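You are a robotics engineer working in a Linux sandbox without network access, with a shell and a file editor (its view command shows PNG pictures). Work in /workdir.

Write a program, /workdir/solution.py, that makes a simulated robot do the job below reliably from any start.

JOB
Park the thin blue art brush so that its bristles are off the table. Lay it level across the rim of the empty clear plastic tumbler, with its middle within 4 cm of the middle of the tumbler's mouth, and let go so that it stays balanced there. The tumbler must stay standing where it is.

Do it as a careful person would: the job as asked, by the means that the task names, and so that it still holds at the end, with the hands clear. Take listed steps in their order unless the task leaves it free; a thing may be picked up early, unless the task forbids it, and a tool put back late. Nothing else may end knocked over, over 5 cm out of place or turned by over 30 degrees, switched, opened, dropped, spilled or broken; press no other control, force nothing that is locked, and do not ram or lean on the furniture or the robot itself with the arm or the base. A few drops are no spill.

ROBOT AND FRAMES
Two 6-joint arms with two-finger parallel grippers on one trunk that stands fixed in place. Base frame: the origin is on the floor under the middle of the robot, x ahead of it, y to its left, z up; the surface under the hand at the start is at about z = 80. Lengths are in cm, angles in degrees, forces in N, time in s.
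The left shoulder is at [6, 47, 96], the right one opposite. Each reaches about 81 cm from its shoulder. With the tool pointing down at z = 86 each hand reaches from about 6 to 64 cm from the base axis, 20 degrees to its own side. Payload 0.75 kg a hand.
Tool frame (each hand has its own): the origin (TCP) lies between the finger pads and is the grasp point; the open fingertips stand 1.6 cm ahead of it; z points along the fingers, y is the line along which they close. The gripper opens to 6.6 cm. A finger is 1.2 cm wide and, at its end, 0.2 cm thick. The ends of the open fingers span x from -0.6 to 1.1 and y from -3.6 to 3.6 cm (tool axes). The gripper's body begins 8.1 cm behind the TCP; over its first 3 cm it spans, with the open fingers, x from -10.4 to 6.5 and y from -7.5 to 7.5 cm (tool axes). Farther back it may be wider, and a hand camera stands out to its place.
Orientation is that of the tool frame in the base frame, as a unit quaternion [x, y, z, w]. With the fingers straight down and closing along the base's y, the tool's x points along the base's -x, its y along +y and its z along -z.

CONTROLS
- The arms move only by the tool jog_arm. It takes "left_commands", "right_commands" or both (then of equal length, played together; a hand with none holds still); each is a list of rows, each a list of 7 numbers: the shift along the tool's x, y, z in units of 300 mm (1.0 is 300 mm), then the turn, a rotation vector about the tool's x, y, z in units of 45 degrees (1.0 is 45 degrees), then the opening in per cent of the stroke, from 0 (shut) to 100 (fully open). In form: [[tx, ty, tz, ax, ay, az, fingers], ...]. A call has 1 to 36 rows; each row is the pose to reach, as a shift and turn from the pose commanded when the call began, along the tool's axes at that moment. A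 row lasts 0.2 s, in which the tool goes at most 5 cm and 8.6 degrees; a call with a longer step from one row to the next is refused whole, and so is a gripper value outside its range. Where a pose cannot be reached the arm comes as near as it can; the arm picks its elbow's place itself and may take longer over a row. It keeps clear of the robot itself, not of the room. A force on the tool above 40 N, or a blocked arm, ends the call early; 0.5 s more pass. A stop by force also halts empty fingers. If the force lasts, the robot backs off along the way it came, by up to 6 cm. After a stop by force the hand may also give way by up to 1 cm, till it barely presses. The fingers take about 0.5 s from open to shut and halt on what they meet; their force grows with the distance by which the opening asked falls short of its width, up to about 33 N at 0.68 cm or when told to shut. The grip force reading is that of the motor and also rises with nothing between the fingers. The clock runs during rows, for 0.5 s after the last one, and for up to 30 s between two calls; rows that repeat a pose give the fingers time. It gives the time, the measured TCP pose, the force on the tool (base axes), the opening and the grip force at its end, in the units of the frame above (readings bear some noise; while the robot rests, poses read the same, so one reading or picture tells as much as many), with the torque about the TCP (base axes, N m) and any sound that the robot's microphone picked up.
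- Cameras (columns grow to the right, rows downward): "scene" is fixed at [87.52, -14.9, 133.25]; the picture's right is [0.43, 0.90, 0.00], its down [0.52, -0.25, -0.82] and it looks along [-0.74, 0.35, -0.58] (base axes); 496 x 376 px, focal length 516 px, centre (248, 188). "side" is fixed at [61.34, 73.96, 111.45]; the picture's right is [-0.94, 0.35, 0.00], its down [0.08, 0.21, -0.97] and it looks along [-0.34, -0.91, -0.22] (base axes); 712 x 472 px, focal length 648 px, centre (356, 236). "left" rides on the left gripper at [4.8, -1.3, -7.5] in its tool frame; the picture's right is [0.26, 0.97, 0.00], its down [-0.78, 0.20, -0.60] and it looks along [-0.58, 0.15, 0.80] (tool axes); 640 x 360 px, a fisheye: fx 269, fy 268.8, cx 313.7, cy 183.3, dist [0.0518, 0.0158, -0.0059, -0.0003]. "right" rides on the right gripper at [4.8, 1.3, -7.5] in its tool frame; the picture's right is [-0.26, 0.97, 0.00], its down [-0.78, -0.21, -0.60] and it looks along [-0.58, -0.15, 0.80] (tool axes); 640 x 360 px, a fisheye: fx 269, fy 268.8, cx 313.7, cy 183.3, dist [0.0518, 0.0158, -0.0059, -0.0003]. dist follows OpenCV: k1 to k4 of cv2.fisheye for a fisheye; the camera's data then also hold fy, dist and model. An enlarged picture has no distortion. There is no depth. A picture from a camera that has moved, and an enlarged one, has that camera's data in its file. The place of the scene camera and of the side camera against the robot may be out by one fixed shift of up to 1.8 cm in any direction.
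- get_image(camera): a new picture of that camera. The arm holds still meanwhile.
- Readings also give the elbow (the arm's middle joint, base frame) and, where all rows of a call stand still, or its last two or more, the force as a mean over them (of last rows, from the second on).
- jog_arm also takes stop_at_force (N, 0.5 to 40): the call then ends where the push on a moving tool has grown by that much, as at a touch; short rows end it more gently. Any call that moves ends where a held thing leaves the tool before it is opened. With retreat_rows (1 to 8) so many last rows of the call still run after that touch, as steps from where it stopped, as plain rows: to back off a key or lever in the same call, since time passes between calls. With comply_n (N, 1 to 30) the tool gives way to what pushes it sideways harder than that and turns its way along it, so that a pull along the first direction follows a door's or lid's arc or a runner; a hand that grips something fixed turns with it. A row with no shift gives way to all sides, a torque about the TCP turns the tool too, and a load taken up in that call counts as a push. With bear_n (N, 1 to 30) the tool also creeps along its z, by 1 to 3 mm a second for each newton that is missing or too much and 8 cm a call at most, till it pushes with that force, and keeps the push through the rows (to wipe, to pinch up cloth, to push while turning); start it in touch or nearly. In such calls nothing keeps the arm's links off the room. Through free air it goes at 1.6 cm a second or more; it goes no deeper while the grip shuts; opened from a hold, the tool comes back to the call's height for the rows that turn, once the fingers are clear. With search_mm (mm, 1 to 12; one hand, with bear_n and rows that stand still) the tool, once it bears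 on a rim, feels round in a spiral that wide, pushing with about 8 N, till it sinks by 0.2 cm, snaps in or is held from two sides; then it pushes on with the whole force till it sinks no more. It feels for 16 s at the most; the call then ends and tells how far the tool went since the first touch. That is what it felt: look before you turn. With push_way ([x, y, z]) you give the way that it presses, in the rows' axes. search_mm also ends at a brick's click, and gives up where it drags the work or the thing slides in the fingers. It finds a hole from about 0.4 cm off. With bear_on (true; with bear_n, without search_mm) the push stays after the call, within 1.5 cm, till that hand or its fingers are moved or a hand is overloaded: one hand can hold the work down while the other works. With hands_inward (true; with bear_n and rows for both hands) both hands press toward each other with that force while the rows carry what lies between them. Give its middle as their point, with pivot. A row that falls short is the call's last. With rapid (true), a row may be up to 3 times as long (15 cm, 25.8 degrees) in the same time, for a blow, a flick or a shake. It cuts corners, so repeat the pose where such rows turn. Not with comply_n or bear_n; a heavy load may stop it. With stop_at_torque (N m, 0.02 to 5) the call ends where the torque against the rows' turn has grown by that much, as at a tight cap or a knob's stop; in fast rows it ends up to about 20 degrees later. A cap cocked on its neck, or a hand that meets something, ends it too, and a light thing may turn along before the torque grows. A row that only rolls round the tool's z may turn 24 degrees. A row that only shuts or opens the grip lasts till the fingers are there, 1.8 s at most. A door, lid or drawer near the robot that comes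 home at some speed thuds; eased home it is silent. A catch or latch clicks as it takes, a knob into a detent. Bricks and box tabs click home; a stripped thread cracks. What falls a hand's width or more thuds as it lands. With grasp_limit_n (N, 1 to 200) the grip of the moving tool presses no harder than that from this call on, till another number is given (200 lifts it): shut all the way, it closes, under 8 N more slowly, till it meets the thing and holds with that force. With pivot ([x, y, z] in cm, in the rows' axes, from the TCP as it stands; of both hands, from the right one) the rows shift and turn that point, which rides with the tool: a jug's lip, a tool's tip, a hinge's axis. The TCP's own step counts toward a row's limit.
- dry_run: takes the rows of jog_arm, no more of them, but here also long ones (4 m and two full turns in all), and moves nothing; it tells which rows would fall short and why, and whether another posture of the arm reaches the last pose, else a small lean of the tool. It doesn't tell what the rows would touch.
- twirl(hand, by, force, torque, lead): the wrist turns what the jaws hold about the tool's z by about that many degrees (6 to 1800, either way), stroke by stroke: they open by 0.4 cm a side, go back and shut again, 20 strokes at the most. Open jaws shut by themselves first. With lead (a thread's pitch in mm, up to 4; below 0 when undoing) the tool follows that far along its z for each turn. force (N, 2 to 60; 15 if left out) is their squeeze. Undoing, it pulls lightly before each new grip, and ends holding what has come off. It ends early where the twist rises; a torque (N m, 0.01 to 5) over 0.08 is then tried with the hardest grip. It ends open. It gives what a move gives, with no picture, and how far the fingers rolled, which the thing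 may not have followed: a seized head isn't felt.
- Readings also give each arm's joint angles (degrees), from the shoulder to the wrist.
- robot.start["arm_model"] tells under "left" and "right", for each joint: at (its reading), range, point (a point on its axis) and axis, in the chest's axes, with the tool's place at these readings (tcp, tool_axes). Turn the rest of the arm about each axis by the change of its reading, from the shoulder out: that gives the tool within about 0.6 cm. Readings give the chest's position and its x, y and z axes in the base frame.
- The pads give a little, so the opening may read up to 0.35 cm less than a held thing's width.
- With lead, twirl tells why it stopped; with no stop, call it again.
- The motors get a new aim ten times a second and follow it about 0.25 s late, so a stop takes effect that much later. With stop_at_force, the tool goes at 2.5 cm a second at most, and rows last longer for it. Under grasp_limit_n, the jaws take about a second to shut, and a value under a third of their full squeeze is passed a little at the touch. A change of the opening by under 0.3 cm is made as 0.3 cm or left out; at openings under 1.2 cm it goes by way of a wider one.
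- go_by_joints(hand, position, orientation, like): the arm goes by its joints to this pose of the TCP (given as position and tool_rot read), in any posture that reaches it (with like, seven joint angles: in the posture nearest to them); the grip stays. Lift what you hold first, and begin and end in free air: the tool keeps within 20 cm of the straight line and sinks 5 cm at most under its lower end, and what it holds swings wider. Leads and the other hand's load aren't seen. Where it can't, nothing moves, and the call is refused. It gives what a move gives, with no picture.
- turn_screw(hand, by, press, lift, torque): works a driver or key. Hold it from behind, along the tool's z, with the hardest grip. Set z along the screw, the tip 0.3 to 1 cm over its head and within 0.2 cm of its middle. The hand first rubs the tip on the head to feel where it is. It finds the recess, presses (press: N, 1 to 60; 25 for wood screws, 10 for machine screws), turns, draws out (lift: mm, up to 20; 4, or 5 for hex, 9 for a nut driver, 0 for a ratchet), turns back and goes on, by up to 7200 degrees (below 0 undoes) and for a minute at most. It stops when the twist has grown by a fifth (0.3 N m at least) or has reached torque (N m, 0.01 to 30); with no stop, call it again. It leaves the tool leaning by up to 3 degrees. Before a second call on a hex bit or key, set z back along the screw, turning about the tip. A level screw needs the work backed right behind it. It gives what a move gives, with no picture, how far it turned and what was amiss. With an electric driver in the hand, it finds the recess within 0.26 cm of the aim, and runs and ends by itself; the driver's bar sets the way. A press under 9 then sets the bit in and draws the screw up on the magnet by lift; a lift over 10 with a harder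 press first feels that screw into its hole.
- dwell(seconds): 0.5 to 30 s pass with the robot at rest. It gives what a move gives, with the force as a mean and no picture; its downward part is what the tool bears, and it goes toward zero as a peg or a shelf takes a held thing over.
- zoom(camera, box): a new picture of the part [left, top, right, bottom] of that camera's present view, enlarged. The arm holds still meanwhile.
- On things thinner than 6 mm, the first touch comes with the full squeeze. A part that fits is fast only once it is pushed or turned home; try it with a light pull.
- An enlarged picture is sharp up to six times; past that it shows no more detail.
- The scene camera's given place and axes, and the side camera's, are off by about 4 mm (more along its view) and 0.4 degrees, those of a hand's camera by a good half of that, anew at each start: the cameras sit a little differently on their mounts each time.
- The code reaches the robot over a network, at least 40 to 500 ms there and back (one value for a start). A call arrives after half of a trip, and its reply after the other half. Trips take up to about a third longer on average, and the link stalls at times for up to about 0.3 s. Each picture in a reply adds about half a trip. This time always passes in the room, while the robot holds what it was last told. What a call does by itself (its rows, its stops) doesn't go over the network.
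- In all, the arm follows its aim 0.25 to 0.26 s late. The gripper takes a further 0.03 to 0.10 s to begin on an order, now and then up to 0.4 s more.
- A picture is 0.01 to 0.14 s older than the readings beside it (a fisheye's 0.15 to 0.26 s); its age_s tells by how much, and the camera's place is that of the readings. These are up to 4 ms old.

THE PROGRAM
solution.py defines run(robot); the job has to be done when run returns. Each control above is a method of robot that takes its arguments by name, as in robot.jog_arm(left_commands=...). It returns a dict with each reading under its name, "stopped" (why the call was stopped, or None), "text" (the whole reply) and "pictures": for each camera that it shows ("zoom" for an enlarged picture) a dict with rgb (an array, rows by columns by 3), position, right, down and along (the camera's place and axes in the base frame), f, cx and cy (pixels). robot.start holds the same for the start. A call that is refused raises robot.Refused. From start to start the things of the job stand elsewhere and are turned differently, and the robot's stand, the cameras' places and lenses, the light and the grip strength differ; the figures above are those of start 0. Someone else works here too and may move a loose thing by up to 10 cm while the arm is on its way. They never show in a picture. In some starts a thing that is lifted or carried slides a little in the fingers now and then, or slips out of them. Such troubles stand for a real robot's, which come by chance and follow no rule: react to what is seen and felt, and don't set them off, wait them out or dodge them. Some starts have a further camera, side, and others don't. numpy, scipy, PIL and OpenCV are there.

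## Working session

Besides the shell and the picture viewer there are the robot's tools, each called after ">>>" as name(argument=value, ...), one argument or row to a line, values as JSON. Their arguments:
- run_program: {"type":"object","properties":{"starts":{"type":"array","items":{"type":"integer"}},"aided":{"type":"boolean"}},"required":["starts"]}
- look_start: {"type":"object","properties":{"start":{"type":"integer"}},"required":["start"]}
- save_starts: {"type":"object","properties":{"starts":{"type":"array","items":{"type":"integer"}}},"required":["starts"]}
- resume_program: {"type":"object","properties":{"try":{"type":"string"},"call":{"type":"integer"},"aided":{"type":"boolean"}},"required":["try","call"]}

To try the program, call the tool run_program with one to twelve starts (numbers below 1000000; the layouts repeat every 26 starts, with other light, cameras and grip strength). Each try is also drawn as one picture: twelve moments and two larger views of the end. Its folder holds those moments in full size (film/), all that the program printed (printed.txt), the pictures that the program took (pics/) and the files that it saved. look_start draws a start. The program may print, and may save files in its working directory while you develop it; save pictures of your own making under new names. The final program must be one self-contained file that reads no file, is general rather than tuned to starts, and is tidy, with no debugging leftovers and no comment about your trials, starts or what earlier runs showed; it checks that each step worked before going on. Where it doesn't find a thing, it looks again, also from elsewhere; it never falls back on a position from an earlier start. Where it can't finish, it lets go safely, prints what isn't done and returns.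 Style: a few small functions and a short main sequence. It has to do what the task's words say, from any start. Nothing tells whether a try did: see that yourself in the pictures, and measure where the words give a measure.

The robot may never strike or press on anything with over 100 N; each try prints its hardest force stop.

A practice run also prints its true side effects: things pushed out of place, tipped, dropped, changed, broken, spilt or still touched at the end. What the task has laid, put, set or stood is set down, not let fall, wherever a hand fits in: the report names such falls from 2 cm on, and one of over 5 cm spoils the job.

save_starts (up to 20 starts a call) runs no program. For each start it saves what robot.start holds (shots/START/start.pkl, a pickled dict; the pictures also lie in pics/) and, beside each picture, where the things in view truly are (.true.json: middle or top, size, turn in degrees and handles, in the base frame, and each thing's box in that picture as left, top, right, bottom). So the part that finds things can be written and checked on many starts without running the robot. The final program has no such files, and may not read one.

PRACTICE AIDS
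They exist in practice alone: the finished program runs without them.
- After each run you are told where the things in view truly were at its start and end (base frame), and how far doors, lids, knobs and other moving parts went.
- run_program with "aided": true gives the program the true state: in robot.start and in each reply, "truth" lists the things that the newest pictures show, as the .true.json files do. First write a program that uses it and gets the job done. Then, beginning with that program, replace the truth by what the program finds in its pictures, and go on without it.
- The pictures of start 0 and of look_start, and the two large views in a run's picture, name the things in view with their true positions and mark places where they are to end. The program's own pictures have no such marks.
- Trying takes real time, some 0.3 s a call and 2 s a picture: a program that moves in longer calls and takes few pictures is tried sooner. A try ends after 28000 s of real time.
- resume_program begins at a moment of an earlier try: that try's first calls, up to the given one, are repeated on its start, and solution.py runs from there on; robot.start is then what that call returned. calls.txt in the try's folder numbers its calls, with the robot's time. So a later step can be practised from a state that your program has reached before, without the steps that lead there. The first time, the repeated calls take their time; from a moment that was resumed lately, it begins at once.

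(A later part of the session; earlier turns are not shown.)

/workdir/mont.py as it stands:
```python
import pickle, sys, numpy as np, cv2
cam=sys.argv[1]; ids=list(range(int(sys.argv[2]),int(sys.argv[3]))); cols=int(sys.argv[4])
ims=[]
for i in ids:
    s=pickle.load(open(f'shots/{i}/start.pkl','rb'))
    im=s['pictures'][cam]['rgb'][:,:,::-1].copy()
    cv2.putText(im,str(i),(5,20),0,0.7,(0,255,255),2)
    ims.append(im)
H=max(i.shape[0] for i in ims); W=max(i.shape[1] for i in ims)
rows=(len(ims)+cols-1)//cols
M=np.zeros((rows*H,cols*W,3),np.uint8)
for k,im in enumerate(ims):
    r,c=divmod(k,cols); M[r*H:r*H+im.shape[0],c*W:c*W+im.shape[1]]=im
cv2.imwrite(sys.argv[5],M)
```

View /workdir/v/m1.png

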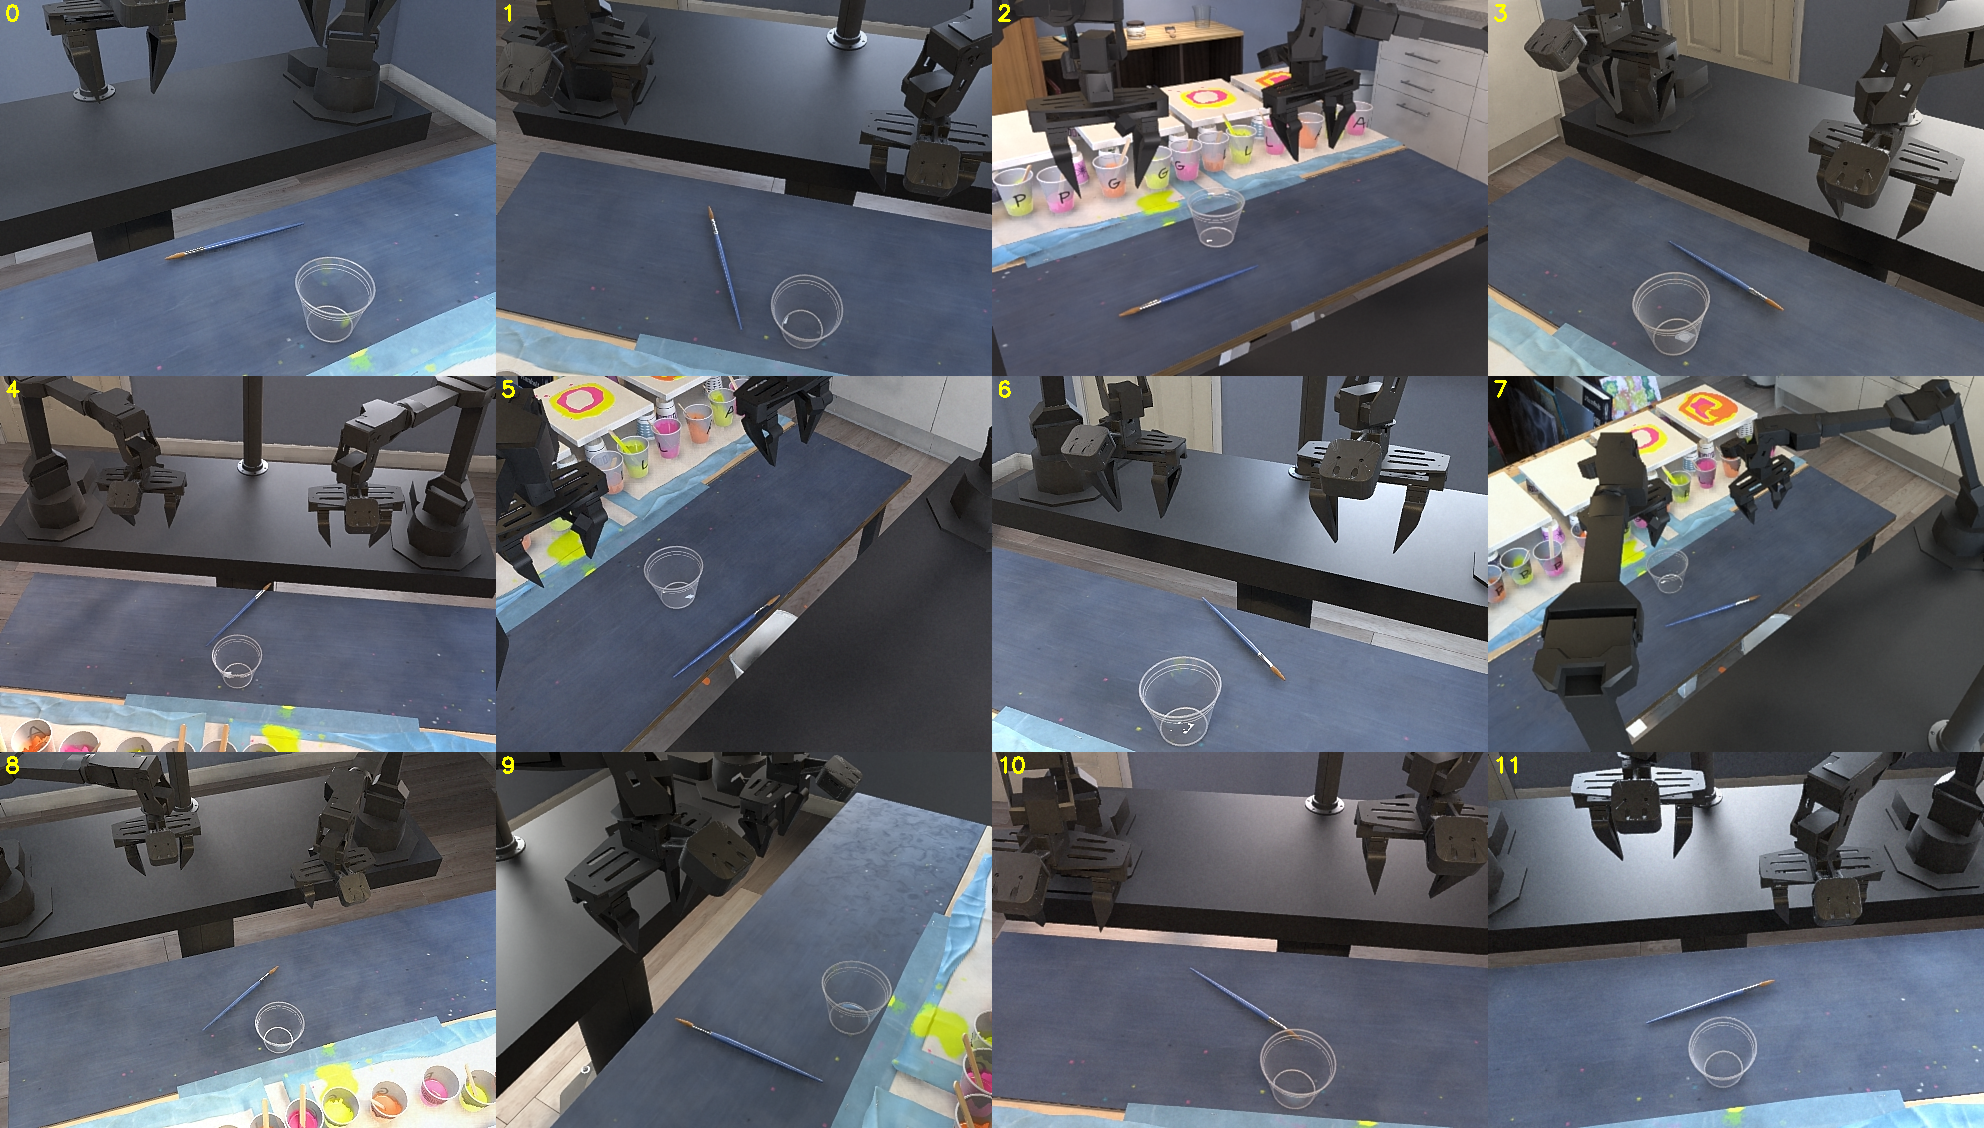

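View /workdir/v/m2.png

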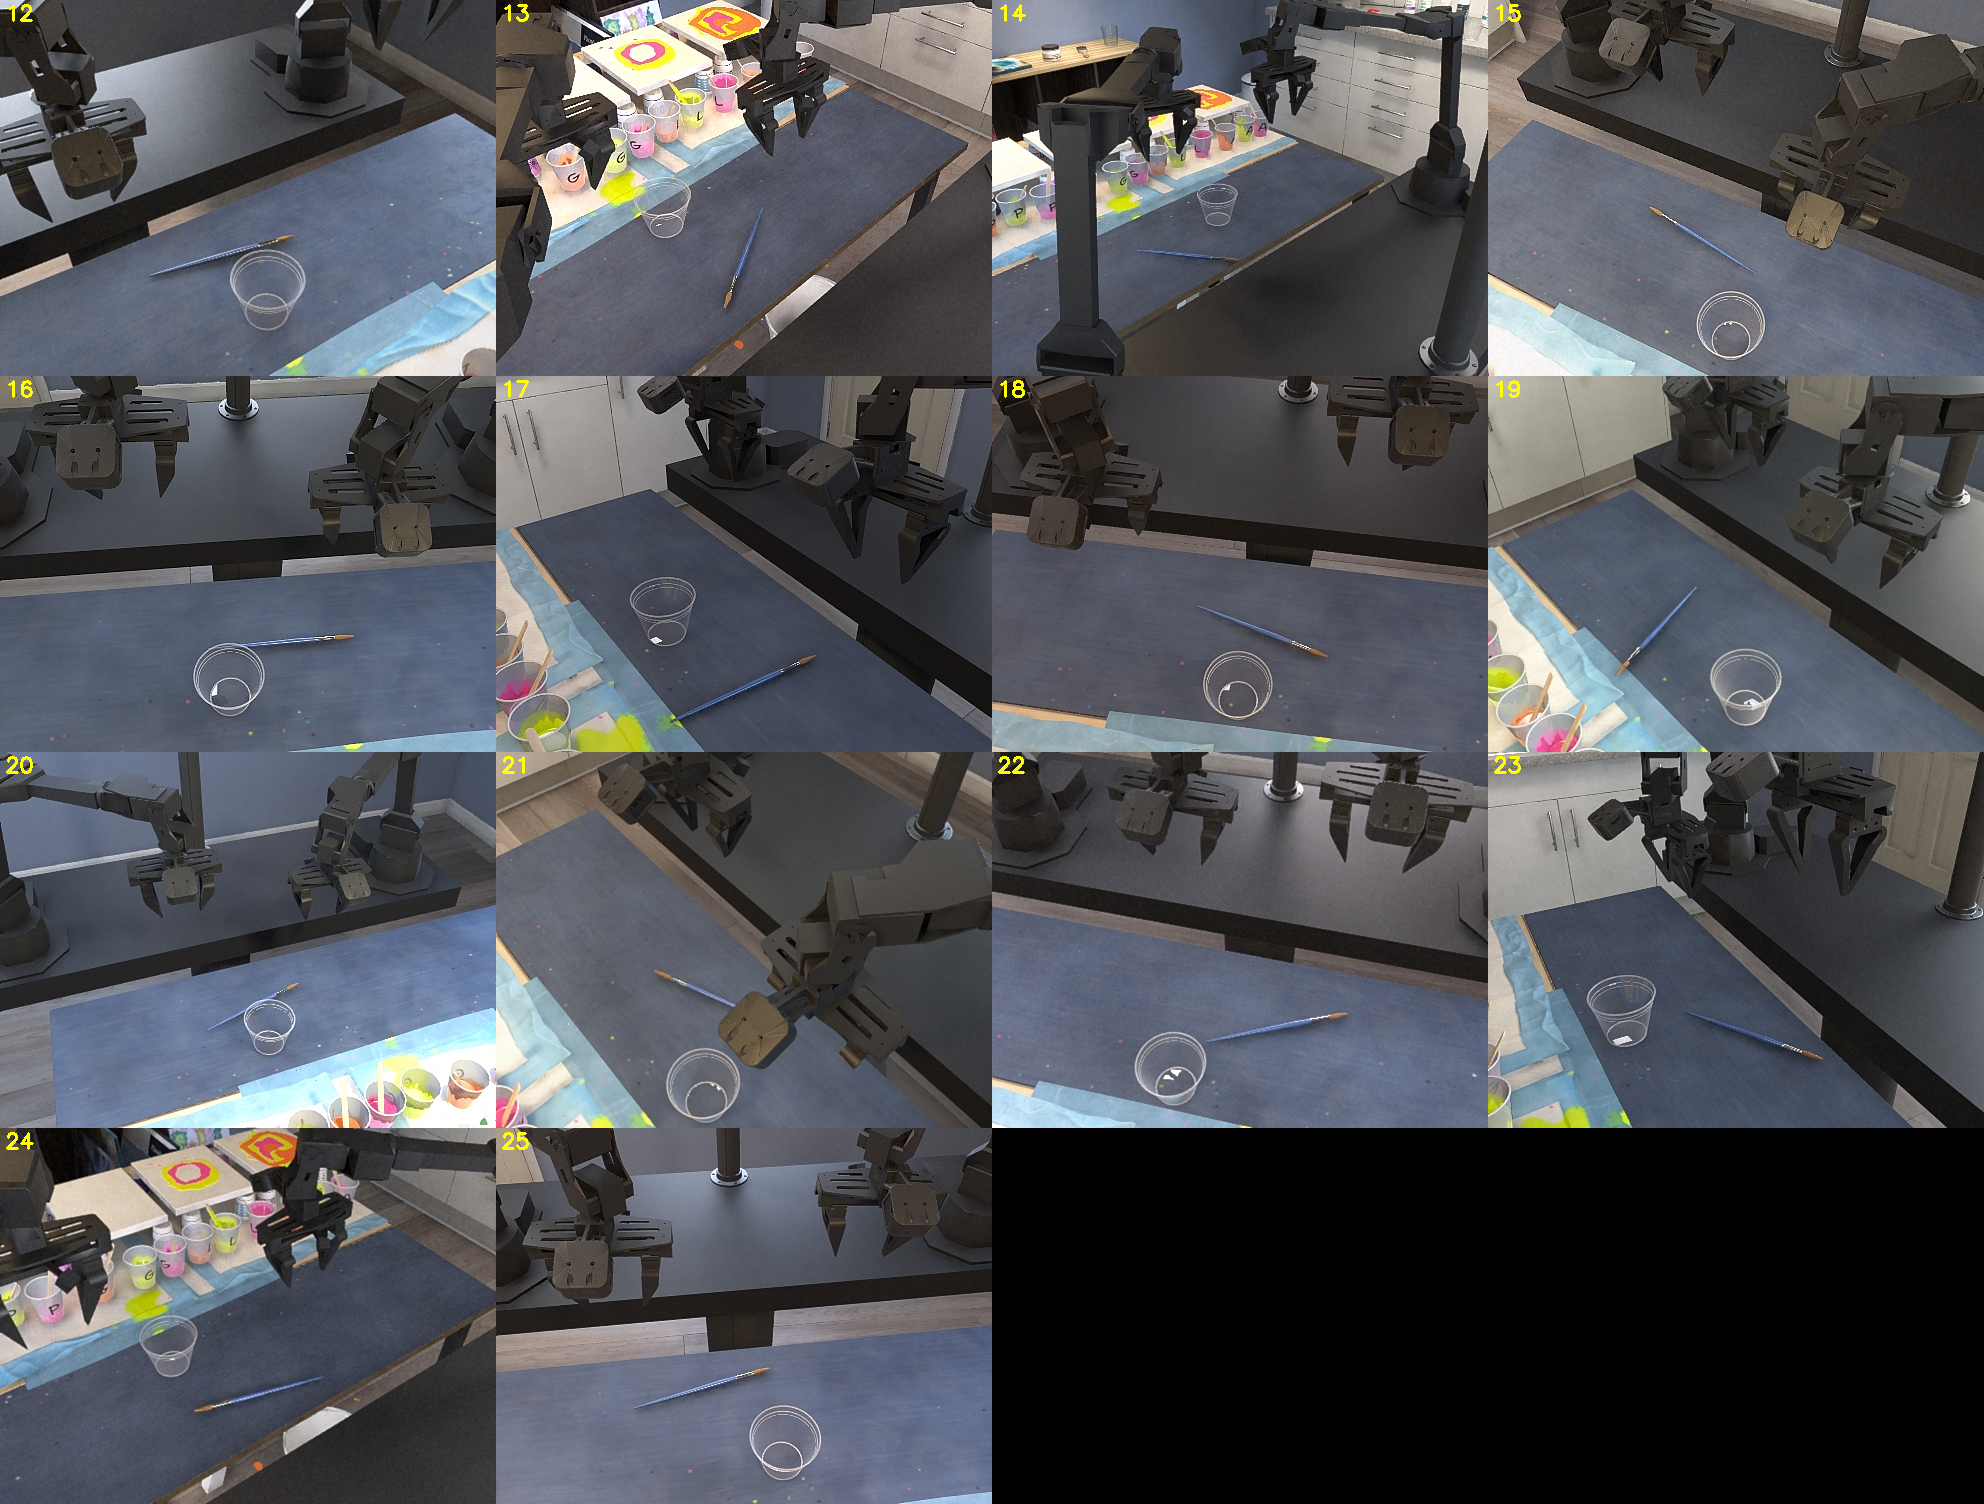

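```bash
cd /workdir; python3 - <<'E'
import json,glob
for i in (11,21,38,5,2):
    th={}
    for f in glob.glob(f'shots/{i}/pics/*.true.json'):
        for t in json.load(open(f))['things']: th[(t['name'],tuple(t['centre']))]=t
    print(i)
    for k in sorted(th): 
        if 'stick' not in k[0]: print('  ',k,th[k]['size'],th[k]['foot_top_z'])
        elif i==2: print('  ',k,th[k]['size'],th[k]['foot_top_z'])
E
```

```text
11
   ('art brush', (34.7, -2.3, 80.5)) [22.5, 0.9, 1.0] [80.0, 81.0]
   ('paint cup', (67.1, -4.7, 83.7)) [6.2, 6.1, 7.0] [80.2, 87.2]
   ('paint cup', (67.3, -11.4, 83.7)) [6.2, 6.1, 7.0] [80.2, 87.2]
   ('paint cup', (67.8, 14.0, 83.7)) [6.2, 6.1, 7.0] [80.2, 87.2]
   ('paint cup', (68.1, 3.9, 83.7)) [6.2, 6.1, 7.0] [80.2, 87.2]
   ('paint cup', (69.7, 28.0, 83.7)) [6.2, 6.1, 7.0] [80.2, 87.2]
   ('paint cup', (70.6, 20.8, 83.7)) [6.2, 6.1, 7.0] [80.2, 87.2]
   ('plastic tumbler', (46.6, -1.7, 83.6)) [9.1, 8.9, 7.3] [80.0, 87.3]
   ('plastic tumbler', (68.1, 36.0, 83.8)) [9.1, 8.9, 7.3] [80.2, 87.5]
21
   ('art brush', (33.8, 0.8, 80.5)) [22.5, 0.9, 1.0] [80.0, 81.0]
   ('paint cup', (67.1, 5.3, 83.7)) [6.2, 6.1, 7.0] [80.2, 87.2]
   ('paint cup', (67.3, -1.4, 83.7)) [6.2, 6.1, 7.0] [80.2, 87.2]
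   ('paint cup', (67.8, 24.0, 83.7)) [6.2, 6.1, 7.0] [80.2, 87.2]
   ('paint cup', (68.1, 13.9, 83.7)) [6.2, 6.1, 7.0] [80.2, 87.2]
   ('paint cup', (69.7, 38.0, 83.7)) [6.2, 6.1, 7.0] [80.2, 87.2]
   ('paint cup', (70.6, 30.8, 83.7)) [6.2, 6.1, 7.0] [80.2, 87.2]
   ('plastic tumbler', (45.2, 12.8, 83.6)) [9.1, 8.9, 7.3] [80.0, 87.3]
   ('plastic tumbler', (68.1, 46.0, 83.8)) [9.1, 8.9, 7.3] [80.2, 87.5]
38
   ('art brush', (33.3, 10.3, 80.5)) [22.5, 0.9, 1.0] [80.0, 81.0]
   ('paint cup', (67.8, 24.0, 83.7)) [6.2, 6.1, 7.0] [80.2, 87.2]
   ('paint cup', (69.7, 38.0, 83.7)) [6.2, 6.1, 7.0] [80.2, 87.2]
   ('paint cup', (70.6, 30.8, 83.7)) [6.2, 6.1, 7.0] [80.2, 87.2]
   ('plastic tumbler', (44.7, 10.5, 83.6)) [9.1, 8.9, 7.3] [80.0, 87.3]
   ('plastic tumbler', (68.1, 46.0, 83.8)) [9.1, 8.9, 7.3] [80.2, 87.5]
5
   ('art brush', (25.2, 3.2, 80.5)) [22.5, 0.9, 1.0] [80.0, 81.0]
   ('paint cup', (67.1, 5.3, 83.7)) [6.2, 6.1, 7.0] [80.2, 87.2]
   ('paint cup', (67.3, -1.4, 83.7)) [6.2, 6.1, 7.0] [80.2, 87.2]
   ('paint cup', (67.8, 24.1, 83.7)) [6.2, 6.1, 7.0] [80.2, 87.2]
   ('paint cup', (68.1, 13.9, 83.7)) [6.2, 6.1, 7.0] [80.2, 87.2]
   ('paint cup', (69.7, 38.0, 83.7)) [6.2, 6.1, 7.0] [80.2, 87.2]
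   ('paint cup', (70.6, 30.8, 83.7)) [6.2, 6.1, 7.0] [80.2, 87.2]
   ('paper cup', (76.4, 11.6, 83.1)) [5.6, 5.3, 5.7] [80.2, 85.9]
   ('paper cup', (77.4, 18.8, 83.1)) [5.6, 5.3, 5.7] [80.2, 85.9]
   ('plastic tumbler', (37.3, 2.9, 83.6)) [9.1, 8.9, 7.3] [80.0, 87.3]
2
   ('art brush', (34.5, 19.0, 80.5)) [22.5, 0.9, 1.0] [80.0, 81.0]
   ('orange-tipped cup-g stirring stick', (68.4, 17.3, 85.6)) [11.2, 0.9, 0.2] [80.6, 90.5]
   ('orange-tipped cup-l stirring stick', (66.6, -2.9, 85.4)) [11.2, 0.9, 0.2] [80.6, 90.3]
   ('paint cup', (67.1, 10.3, 83.7)) [6.2, 6.1, 7.0] [80.2, 87.2]
   ('paint cup', (67.3, 3.6, 83.7)) [6.2, 6.1, 7.0] [80.2, 87.2]
   ('paint cup', (67.8, 29.1, 83.7)) [6.2, 6.1, 7.0] [80.2, 87.2]
   ('paint cup', (68.1, -19.2, 83.7)) [6.2, 6.1, 7.0] [80.2, 87.2]
   ('paint cup', (68.1, -3.1, 83.7)) [6.2, 6.1, 7.0] [80.2, 87.2]
   ('paint cup', (68.1, 18.9, 83.7)) [6.2, 6.1, 7.0] [80.2, 87.2]
   ('paint cup', (68.2, -10.0, 83.7)) [6.2, 6.1, 7.0] [80.2, 87.2]
   ('pink-tipped cup-g stirring stick', (65.8, 3.9, 85.4)) [11.2, 0.9, 0.2] [80.6, 90.2]
   ('pink-tipped cup-l stirring stick', (68.2, -17.5, 85.6)) [11.2, 0.9, 0.2] [80.6, 90.5]
   ('pink-tipped cup-p stirring stick', (69.0, 27.8, 85.6)) [11.2, 0.9, 0.2] [80.6, 90.5]
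   ('plastic tumbler', (44.9, 9.3, 83.6)) [9.1, 8.9, 7.3] [80.0, 87.3]
   ('yellow-tipped cup-l stirring stick', (69.4, -9.2, 85.4)) [11.2, 0.9, 0.2] [80.6, 90.3]
   ('yellow-tipped cup-p stirring stick', (69.4, 34.9, 85.4)) [11.2, 0.9, 0.2] [80.6, 90.2]
```

```bash
cd /workdir; python3 mont.py left 0 12 3 v/m1.png; python3 mont.py side 0 9 3 v/m2.png; cat shots/11/pics/000_left.true.json | python3 -m json.tool | grep -A22 tumbler | tr -d ' \n'; python3 - <<'E'
import pickle
for i in range(0,40,3):
    s=pickle.load(open(f'shots/{i}/start.pkl','rb'))
    for c in ('left','right'):
        p=s['pictures'][c]; print(i,c,p['f'],p['cx'],p['cy'],p.get('fy'),p.get('dist'),p['rgb'].shape, end=' | ')
    p=s['pictures']['side']; print(p['position'],p['f'],p['rgb'].shape)
E
```

```text
"name":"plastictumbler","centre":[46.6,-1.7,83.6],"size":[9.1,8.9,7.3],"yaw":-26.0,"tilt":0,"foot_top_z":[80.0,87.3]},{"name":"paintcup","centre":[67.8,14.0,--"name":"plastictumbler","centre":[68.1,36.0,83.8],"size":[9.1,8.9,7.3],"yaw":-90.0,"tilt":0,"foot_top_z":[80.2,87.5],"box":[379,278,419,334]0 left 269.0 313.7 183.3 268.8 [ 0.0518  0.0158 -0.0059 -0.0003] (360, 640, 3) | 0 right 269.0 313.7 183.3 268.8 [ 0.0518  0.0158 -0.0059 -0.0003] (360, 640, 3) | [ 61.34  73.96 111.45] 648.4 (472, 712, 3)
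3 left 269.0 313.7 183.3 268.8 [ 0.0518  0.0158 -0.0059 -0.0003] (360, 640, 3) | 3 right 269.0 313.7 183.3 268.8 [ 0.0518  0.0158 -0.0059 -0.0003] (360, 640, 3) | [ 13.09 -66.29 118.9 ] 648.4 (472, 712, 3)
6 left 269.0 313.7 183.3 268.8 [ 0.0518  0.0158 -0.0059 -0.0003] (360, 640, 3) | 6 right 269.0 313.7 183.3 268.8 [ 0.0518  0.0158 -0.0059 -0.0003] (360, 640, 3) | [-11.23  50.07 124.04] 648.4 (472, 712, 3)
9 left 269.0 313.7 183.3 268.8 [ 0.0518  0.0158 -0.0059 -0.0003] (360, 640, 3) | 9 right 269.0 313.7 183.3 268.8 [ 0.0518  0.0158 -0.0059 -0.0003] (360, 640, 3) | [103.95 -18.99 107.79] 637.4 (472, 712, 3)
12 left 269.0 313.7 183.3 268.8 [ 0.0518  0.0158 -0.0059 -0.0003] (360, 640, 3) | 12 right 269.0 313.7 183.3 268.8 [ 0.0518  0.0158 -0.0059 -0.0003] (360, 640, 3) | [-25.16  52.03 112.63] 648.4 (472, 712, 3)
15 left 269.0 313.7 183.3 268.8 [ 0.0518  0.0158 -0.0059 -0.0003] (360, 640, 3) | 15 right 269.0 313.7 183.3 268.8 [ 0.0518  0.0158 -0.0059 -0.0003] (360, 640, 3) | [ 58.21 -60.61 119.33] 648.4 (472, 712, 3)
18 left 269.0 313.7 183.3 268.8 [ 0.0518  0.0158 -0.0059 -0.0003] (360, 640, 3) | 18 right 269.0 313.7 183.3 268.8 [ 0.0518  0.0158 -0.0059 -0.0003] (360, 640, 3) | [ 51.27  55.01 118.04] 648.4 (472, 712, 3)
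21 left 269.0 313.7 183.3 268.8 [ 0.0518  0.0158 -0.0059 -0.0003] (360, 640, 3) | 21 right 269.0 313.7 183.3 268.8 [ 0.0518  0.0158 -0.0059 -0.0003] (360, 640, 3) | [ 77.53 -35.6  121.1 ] 648.4 (472, 712, 3)
24 left 269.0 313.7 183.3 268.8 [ 0.0518  0.0158 -0.0059 -0.0003] (360, 640, 3) | 24 right 269.0 313.7 183.3 268.8 [ 0.0518  0.0158 -0.0059 -0.0003] (360, 640, 3) | [ 95.6   28.41 110.18] 648.4 (472, 712, 3)
27 left 269.0 313.7 183.3 268.8 [ 0.0518  0.0158 -0.0059 -0.0003] (360, 640, 3) | 27 right 269.0 313.7 183.3 268.8 [ 0.0518  0.0158 -0.0059 -0.0003] (360, 640, 3) | [ 85.71  35.84 110.45] 648.4 (472, 712, 3)
30 left 269.0 313.7 183.3 268.8 [ 0.0518  0.0158 -0.0059 -0.0003] (360, 640, 3) | 30 right 269.0 313.7 183.3 268.8 [ 0.0518  0.0158 -0.0059 -0.0003] (360, 640, 3) | [-15.29 -50.43 112.59] 648.4 (472, 712, 3)
33 left 269.0 313.7 183.3 268.8 [ 0.0518  0.0158 -0.0059 -0.0003] (360, 640, 3) | 33 right 269.0 313.7 183.3 268.8 [ 0.0518  0.0158 -0.0059 -0.0003] (360, 640, 3) | [ 54.49 -50.02 108.04] 648.4 (472, 712, 3)
36 left 269.0 313.7 183.3 268.8 [ 0.0518  0.0158 -0.0059 -0.0003] (360, 640, 3) | 36 right 269.0 313.7 183.3 268.8 [ 0.0518  0.0158 -0.0059 -0.0003] (360, 640, 3) | [ 88.49 -36.32 120.29] 648.4 (472, 712, 3)
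39 left 269.0 313.7 183.3 268.8 [ 0.0518  0.0158 -0.0059 -0.0003] (360, 640, 3) | 39 right 269.0 313.7 183.3 268.8 [ 0.0518  0.0158 -0.0059 -0.0003] (360, 640, 3) | [ 81.19 -74.82 136.2 ] 648.4 (472, 712, 3)
```

View /workdir/v/m1.png

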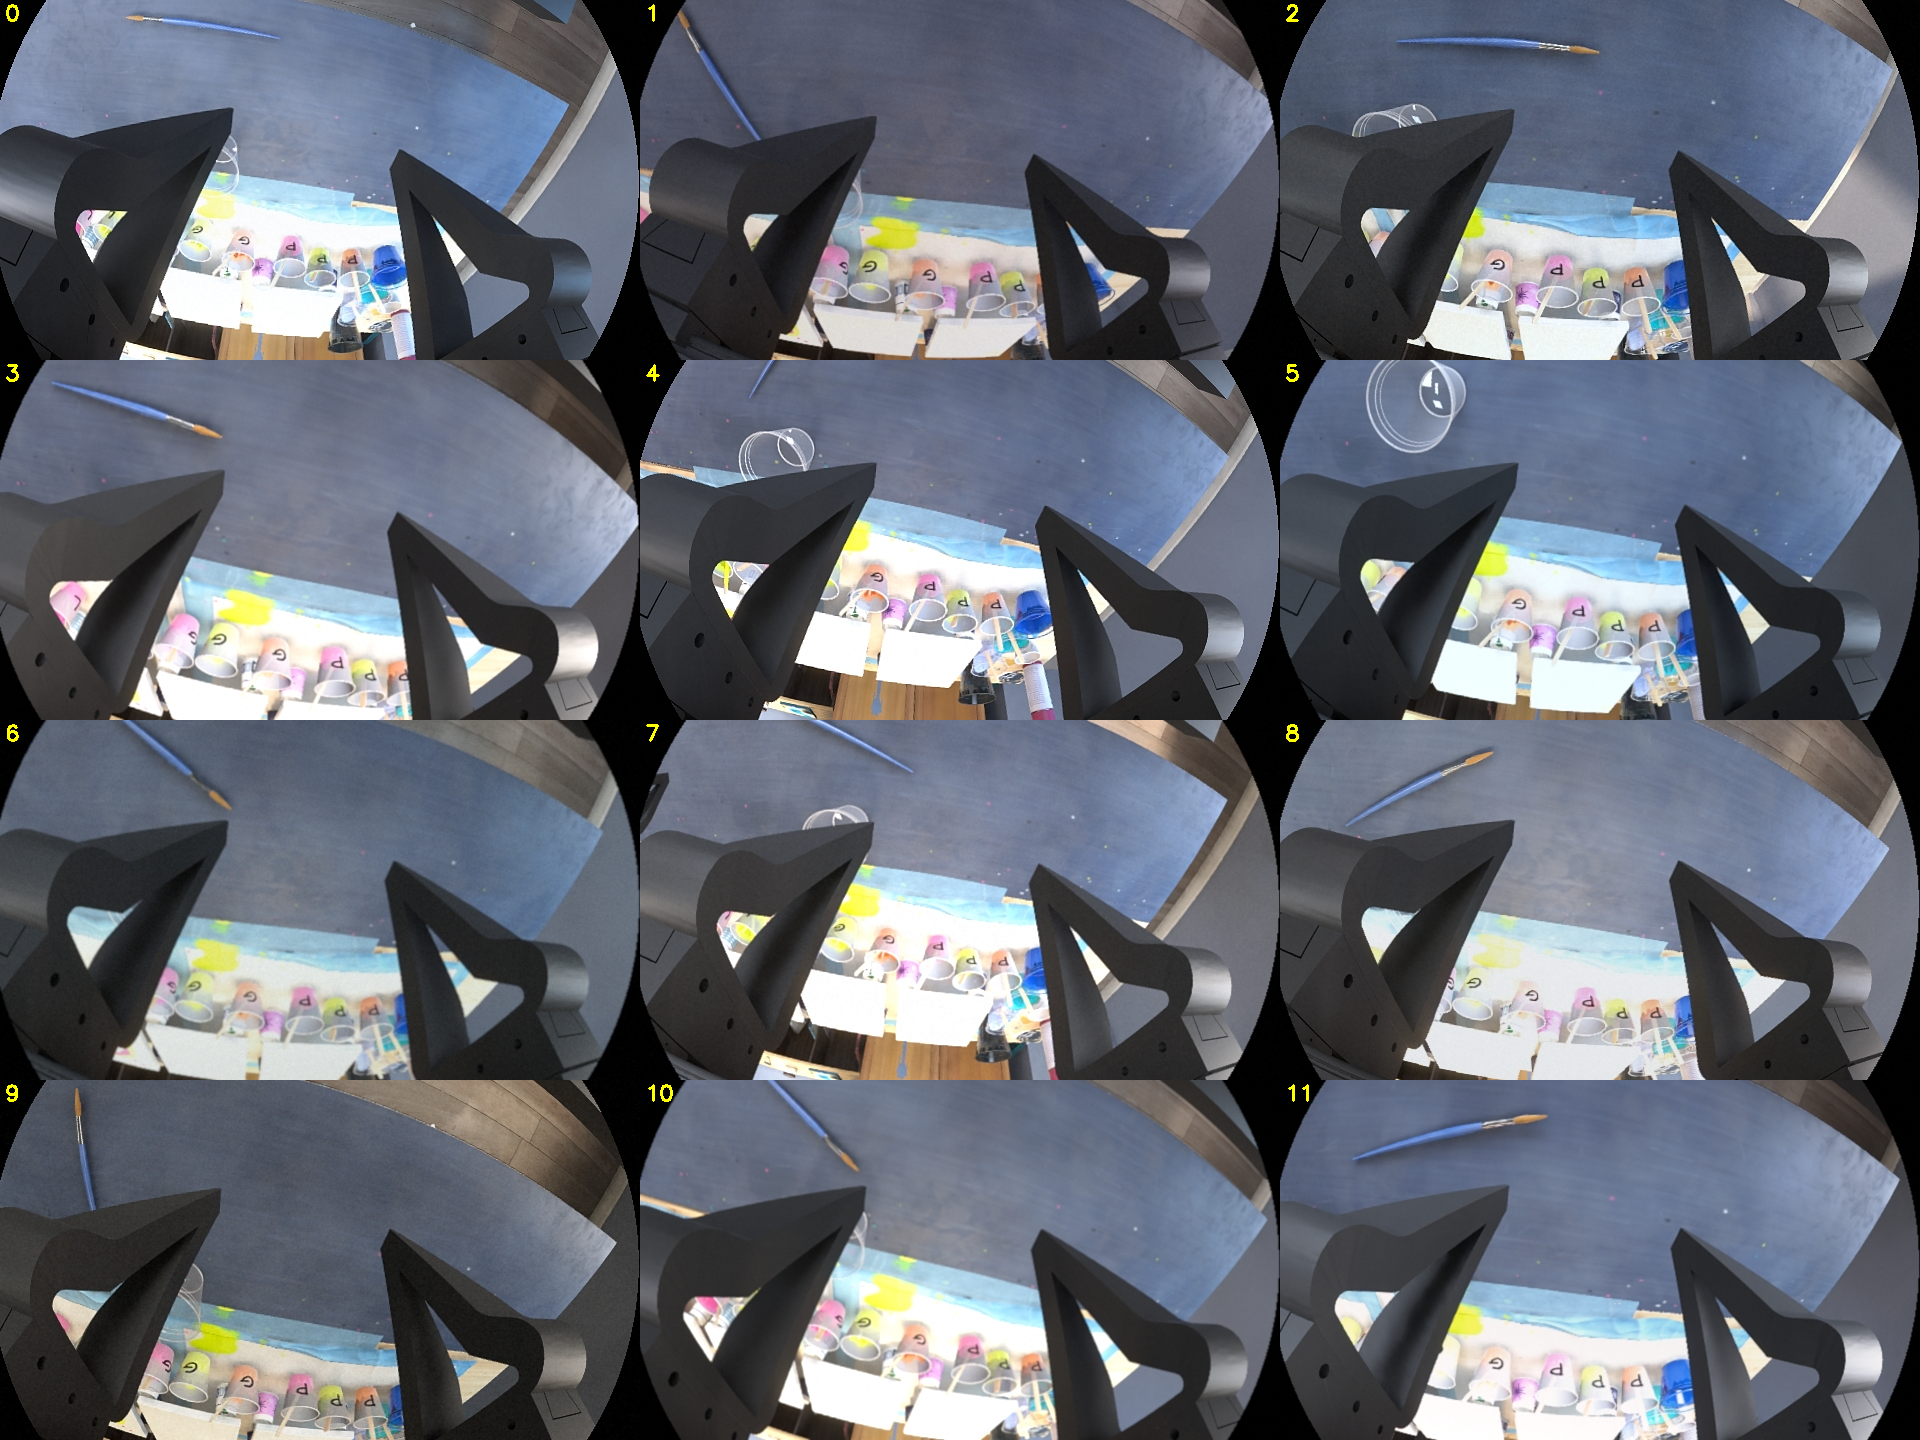

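View /workdir/v/m2.png

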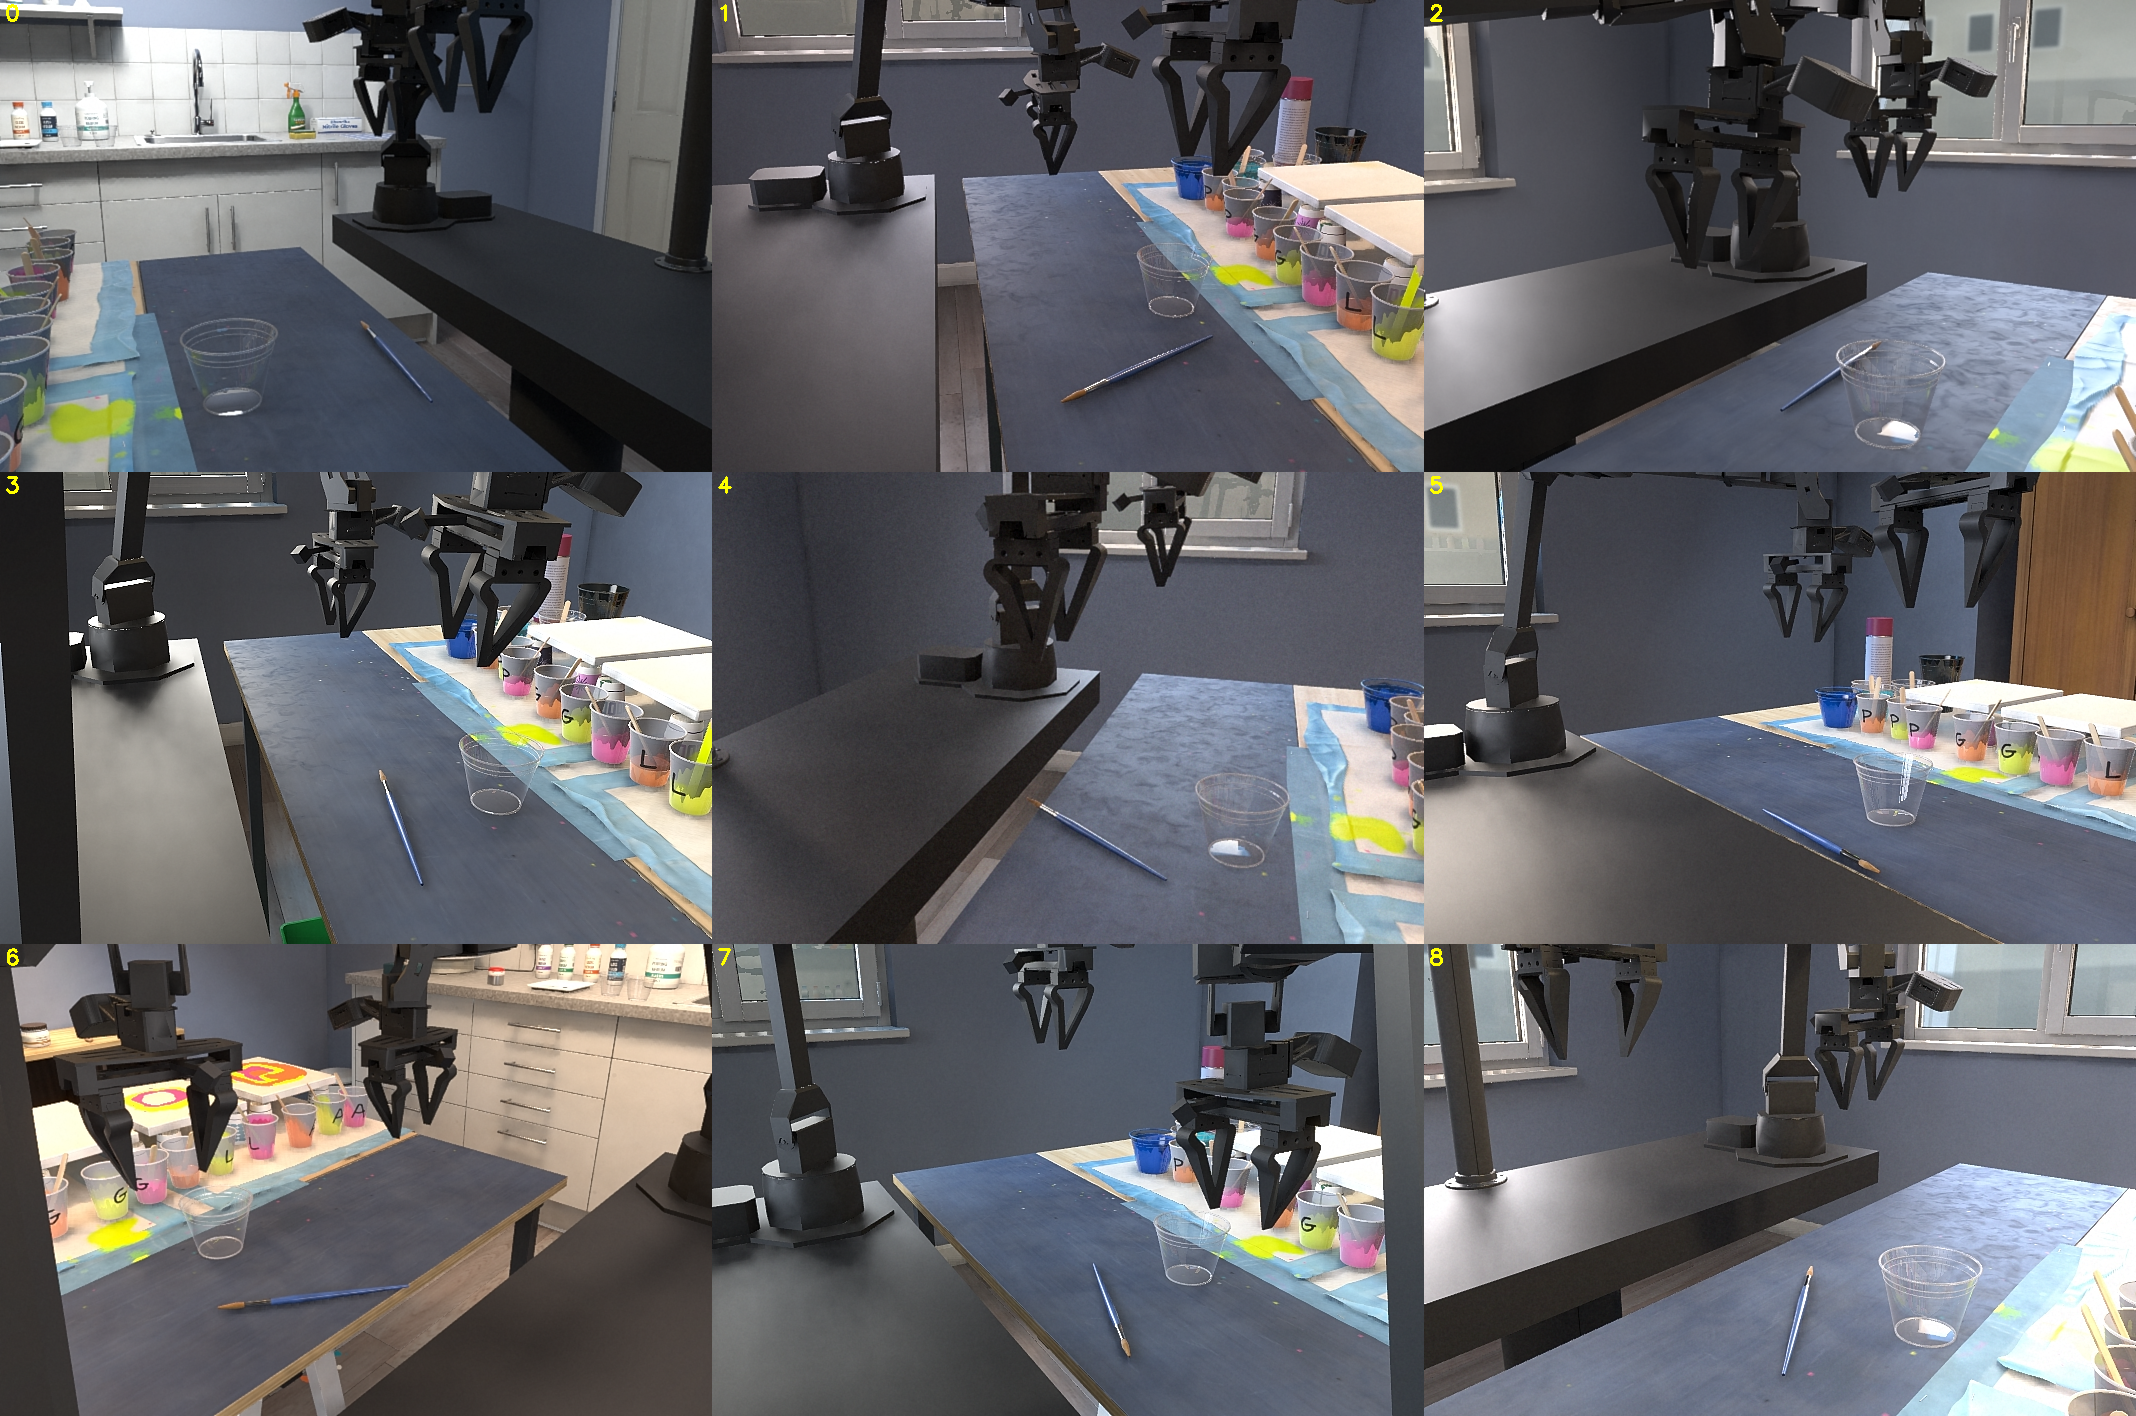

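```bash
cd /workdir; cat > solution.py <<'E'
import numpy as np, pickle, time
from scipy.spatial.transform import Rotation as Rot
LOG=[]
def down(yaw):
    return Rot.from_euler('z',yaw,degrees=True)*Rot.from_quat([0,1,0,0])
class Arm:
    def __init__(s,robot,side):
        s.robot=robot; s.side=side; s.r=robot.start; s.grip=100
    @property
    def p(s): return np.array(s.r[s.side+'_position'])
    @property
    def R(s): return Rot.from_quat(s.r[s.side+'_tool_rot'])
    def move(s,p=None,R=None,grip=None,step=3.0,hold=1,tag='',**kw):
        p=s.p if p is None else np.array(p,float); R=s.R if R is None else R
        d=s.R.inv().apply(p-s.p); w=(s.R.inv()*R).as_rotvec(degrees=True)
        n=int(max(1,np.ceil(np.linalg.norm(d)/step),np.ceil(np.linalg.norm(w)/8)))
        if grip is not None: s.grip=grip
        rows=[[*(d*k/n/30),*(w*k/n/45),s.grip] for k in list(range(1,n+1))+[n]*hold]
        t=time.time()
        s.r=s.robot.jog_arm(**{s.side+'_commands':[[float(x) for x in r] for r in rows]},**kw)
        LOG.append((tag,s.r))
        print(tag,'aim',p.round(2),'got',s.p,'rot err',(s.R*R.inv()).as_rotvec(degrees=True).round(2),'F',s.r[s.side+'_contact_force'],'gap',s.r[s.side+'_finger_gap'],s.r[s.side+'_gripper_force'],s.r['stopped'],list(s.r.get('pictures',{})),'t',s.r['time'],round(time.time()-t,1))
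        return s.r
def thing(r,name):
    c=[t for t in r['truth'] if t['name']==name and t['centre'][0]<62]
    return c[0] if c else None
def proj(c,P):
    d=np.array(P)-c['position']; z=d@c['along']
    return np.array([c['cx']+c['f']*(d@c['right'])/z,c['cy']+c['f']*(d@c['down'])/z])
def run(robot):
    try: main(robot)
    finally: pickle.dump(LOG,open('log.pkl','wb'))
def main(robot):
    st=robot.start; LOG.append(('start',st))
    print(st['truth'])
    b=thing(st,'art brush'); c=thing(st,'plastic tumbler')
    def zoom(P,cam,h=60,tag='zoom'):
        u=proj(st['pictures'][cam],P)
        try:
            r=robot.zoom(camera=cam,box=[int(u[0]-h),int(u[1]-h*.75),int(u[0]+h),int(u[1]+h*.75)]); LOG.append((tag,r))
            print(tag,r['pictures']['zoom']['rgb'].shape,r['pictures']['zoom']['f'],r['time'],thing(r,'art brush'))
        except robot.Refused as e: print(e)
    zoom(c['centre'],'scene'); zoom(c['centre'],'side',70); zoom(b['centre'],'scene',85)
    side='left' if b['centre'][1]+c['centre'][1]>0 else 'right'
    A=Arm(robot,side); O=Arm(robot,'right' if side=='left' else 'left')
    sg=1 if side=='left' else -1
    O.move([30,-sg*35,106],down(0),tag='other'); print(O.r['text']); A.r=O.r
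    yaw=(b['yaw']+90+sg*20)%180-90-sg*20
    B=np.array(b['centre'])+1.0*np.array([np.cos(np.radians(b['yaw'])),np.sin(np.radians(b['yaw'])),0])
    R=down(yaw)
    for z in (102,94,88,85,85,83.5):
        A.move([B[0],B[1],z],R,tag=f'hover{z}',grip=100 if z>90 else 55)
        r=robot.get_image(camera=side); LOG.append((f'img{z}',r))
    zoom(B,'scene'); zoom(B,'side',70)
    A.move([B[0],B[1],80.5],R,tag='touch',step=0.3,stop_at_force=4)
    zoom(B,'scene'); zoom(B,'side',70)
    A.move(A.p+[0,0,.3],R,tag='up')
    A.move(grip=0,hold=6,tag='close',grasp_limit_n=15); print(A.r['text'])
    zoom(B,'scene'); zoom(B,'side',70)
    r=robot.get_image(camera=side); LOG.append((f'imgclosed',r))
    A.move(A.p+[0,0,3],R,tag='lift');r=robot.get_image(camera=side); LOG.append((f'imglift',r));print(thing(r,'art brush'))
    A.move([*A.p[:2],93],R,tag='lift');r=robot.get_image(camera=side); LOG.append((f'imglift2',r));print(thing(r,'art brush'))
    C=np.array(c['centre'])
    for z in (93,93,91,90,89.5):
        A.move([C[0],C[1],z],R,tag=f'over{z}');r=robot.get_image(camera=side); LOG.append((f'imgover{z}',r));print(thing(r,'art brush'))
    for k in range(6):
        r=robot.get_image(camera='scene'); bb=thing(r,'art brush'); print(bb, thing(r,'plastic tumbler'))
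        dz=bb['centre'][2]-87.8
        if dz<.15: break
        A.move(A.p+[0,0,-dz],R,tag='lower',step=.3)
    zoom(C+[0,0,3],'scene',85); zoom(C+[0,0,3],'side',90)
    r=robot.get_image(camera=side); LOG.append((f'imgon',r))
    A.move(grip=35,hold=4,tag='open')
    r=robot.get_image(camera=side); LOG.append((f'imgopen',r));print(thing(r,'art brush'))
    A.move(A.p+[0,0,10],tag='away')
    r=robot.get_image(camera=side); LOG.append((f'imgaway',r));print(thing(r,'art brush'))
    zoom(C+[0,0,3],'scene',85); zoom(C+[0,0,3],'side',90)
E
```

```text
(no output)
```

>>> run_program(
  starts=[0],
  aided=true,
)

```text
start 0: the program crashed; ended at 0 s after 1 calls; force stops 0; side effects: art brush lies in tumbler empty, not on its rim; picture: runs/003_start0/film.png
truly, at the start (base frame, cm): art brush middle [33.4, 9.7, 80.5], turned -92.0 degrees; plastic tumbler middle [52.5, 13.8, 83.6], turned -97.0 degrees
truly, at the end (base frame, cm): art brush middle [33.4, 9.7, 80.5], turned -92.0 degrees; plastic tumbler middle [52.5, 13.8, 83.6], turned -97.0 degrees
[{'name': 'art brush', 'centre': [33.4, 9.7, 80.5], 'size': [22.5, 0.9, 1.0], 'yaw': -92.0, 'tilt': 0, 'foot_top_z': [80.0, 81.0]}, {'name': 'plastic tumbler', 'centre': [52.5, 13.8, 83.6], 'size': [9.1, 8.9, 7.3], 'yaw': -97.0, 'tilt': 0, 'foot_top_z': [80.0, 87.3]}]
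Traceback (most recent call last):
  File "solution.py", line 31, in run
    try: main(robot)
         ~~~~^^^^^^^
  File "solution.py", line 43, in main
    zoom(c['centre'],'scene'); zoom(c['centre'],'side',70); zoom(b['centre'],'scene',85)
    ~~~~^^^^^^^^^^^^^^^^^^^^^
  File "solution.py", line 41, in zoom
    print(tag,r['pictures']['zoom']['rgb'].shape,r['pictures']['zoom']['f'],r['time'],thing(r,'art brush'))
                                                                            ~^^^^^^^^
KeyError: 'time'
```

```bash
cd /workdir; sed -i "s/r\['pictures'\]\['zoom'\]\['f'\],r\['time'\]/r['pictures']['zoom']['f'],list(r)/" solution.py
```

```text
(no output)
```

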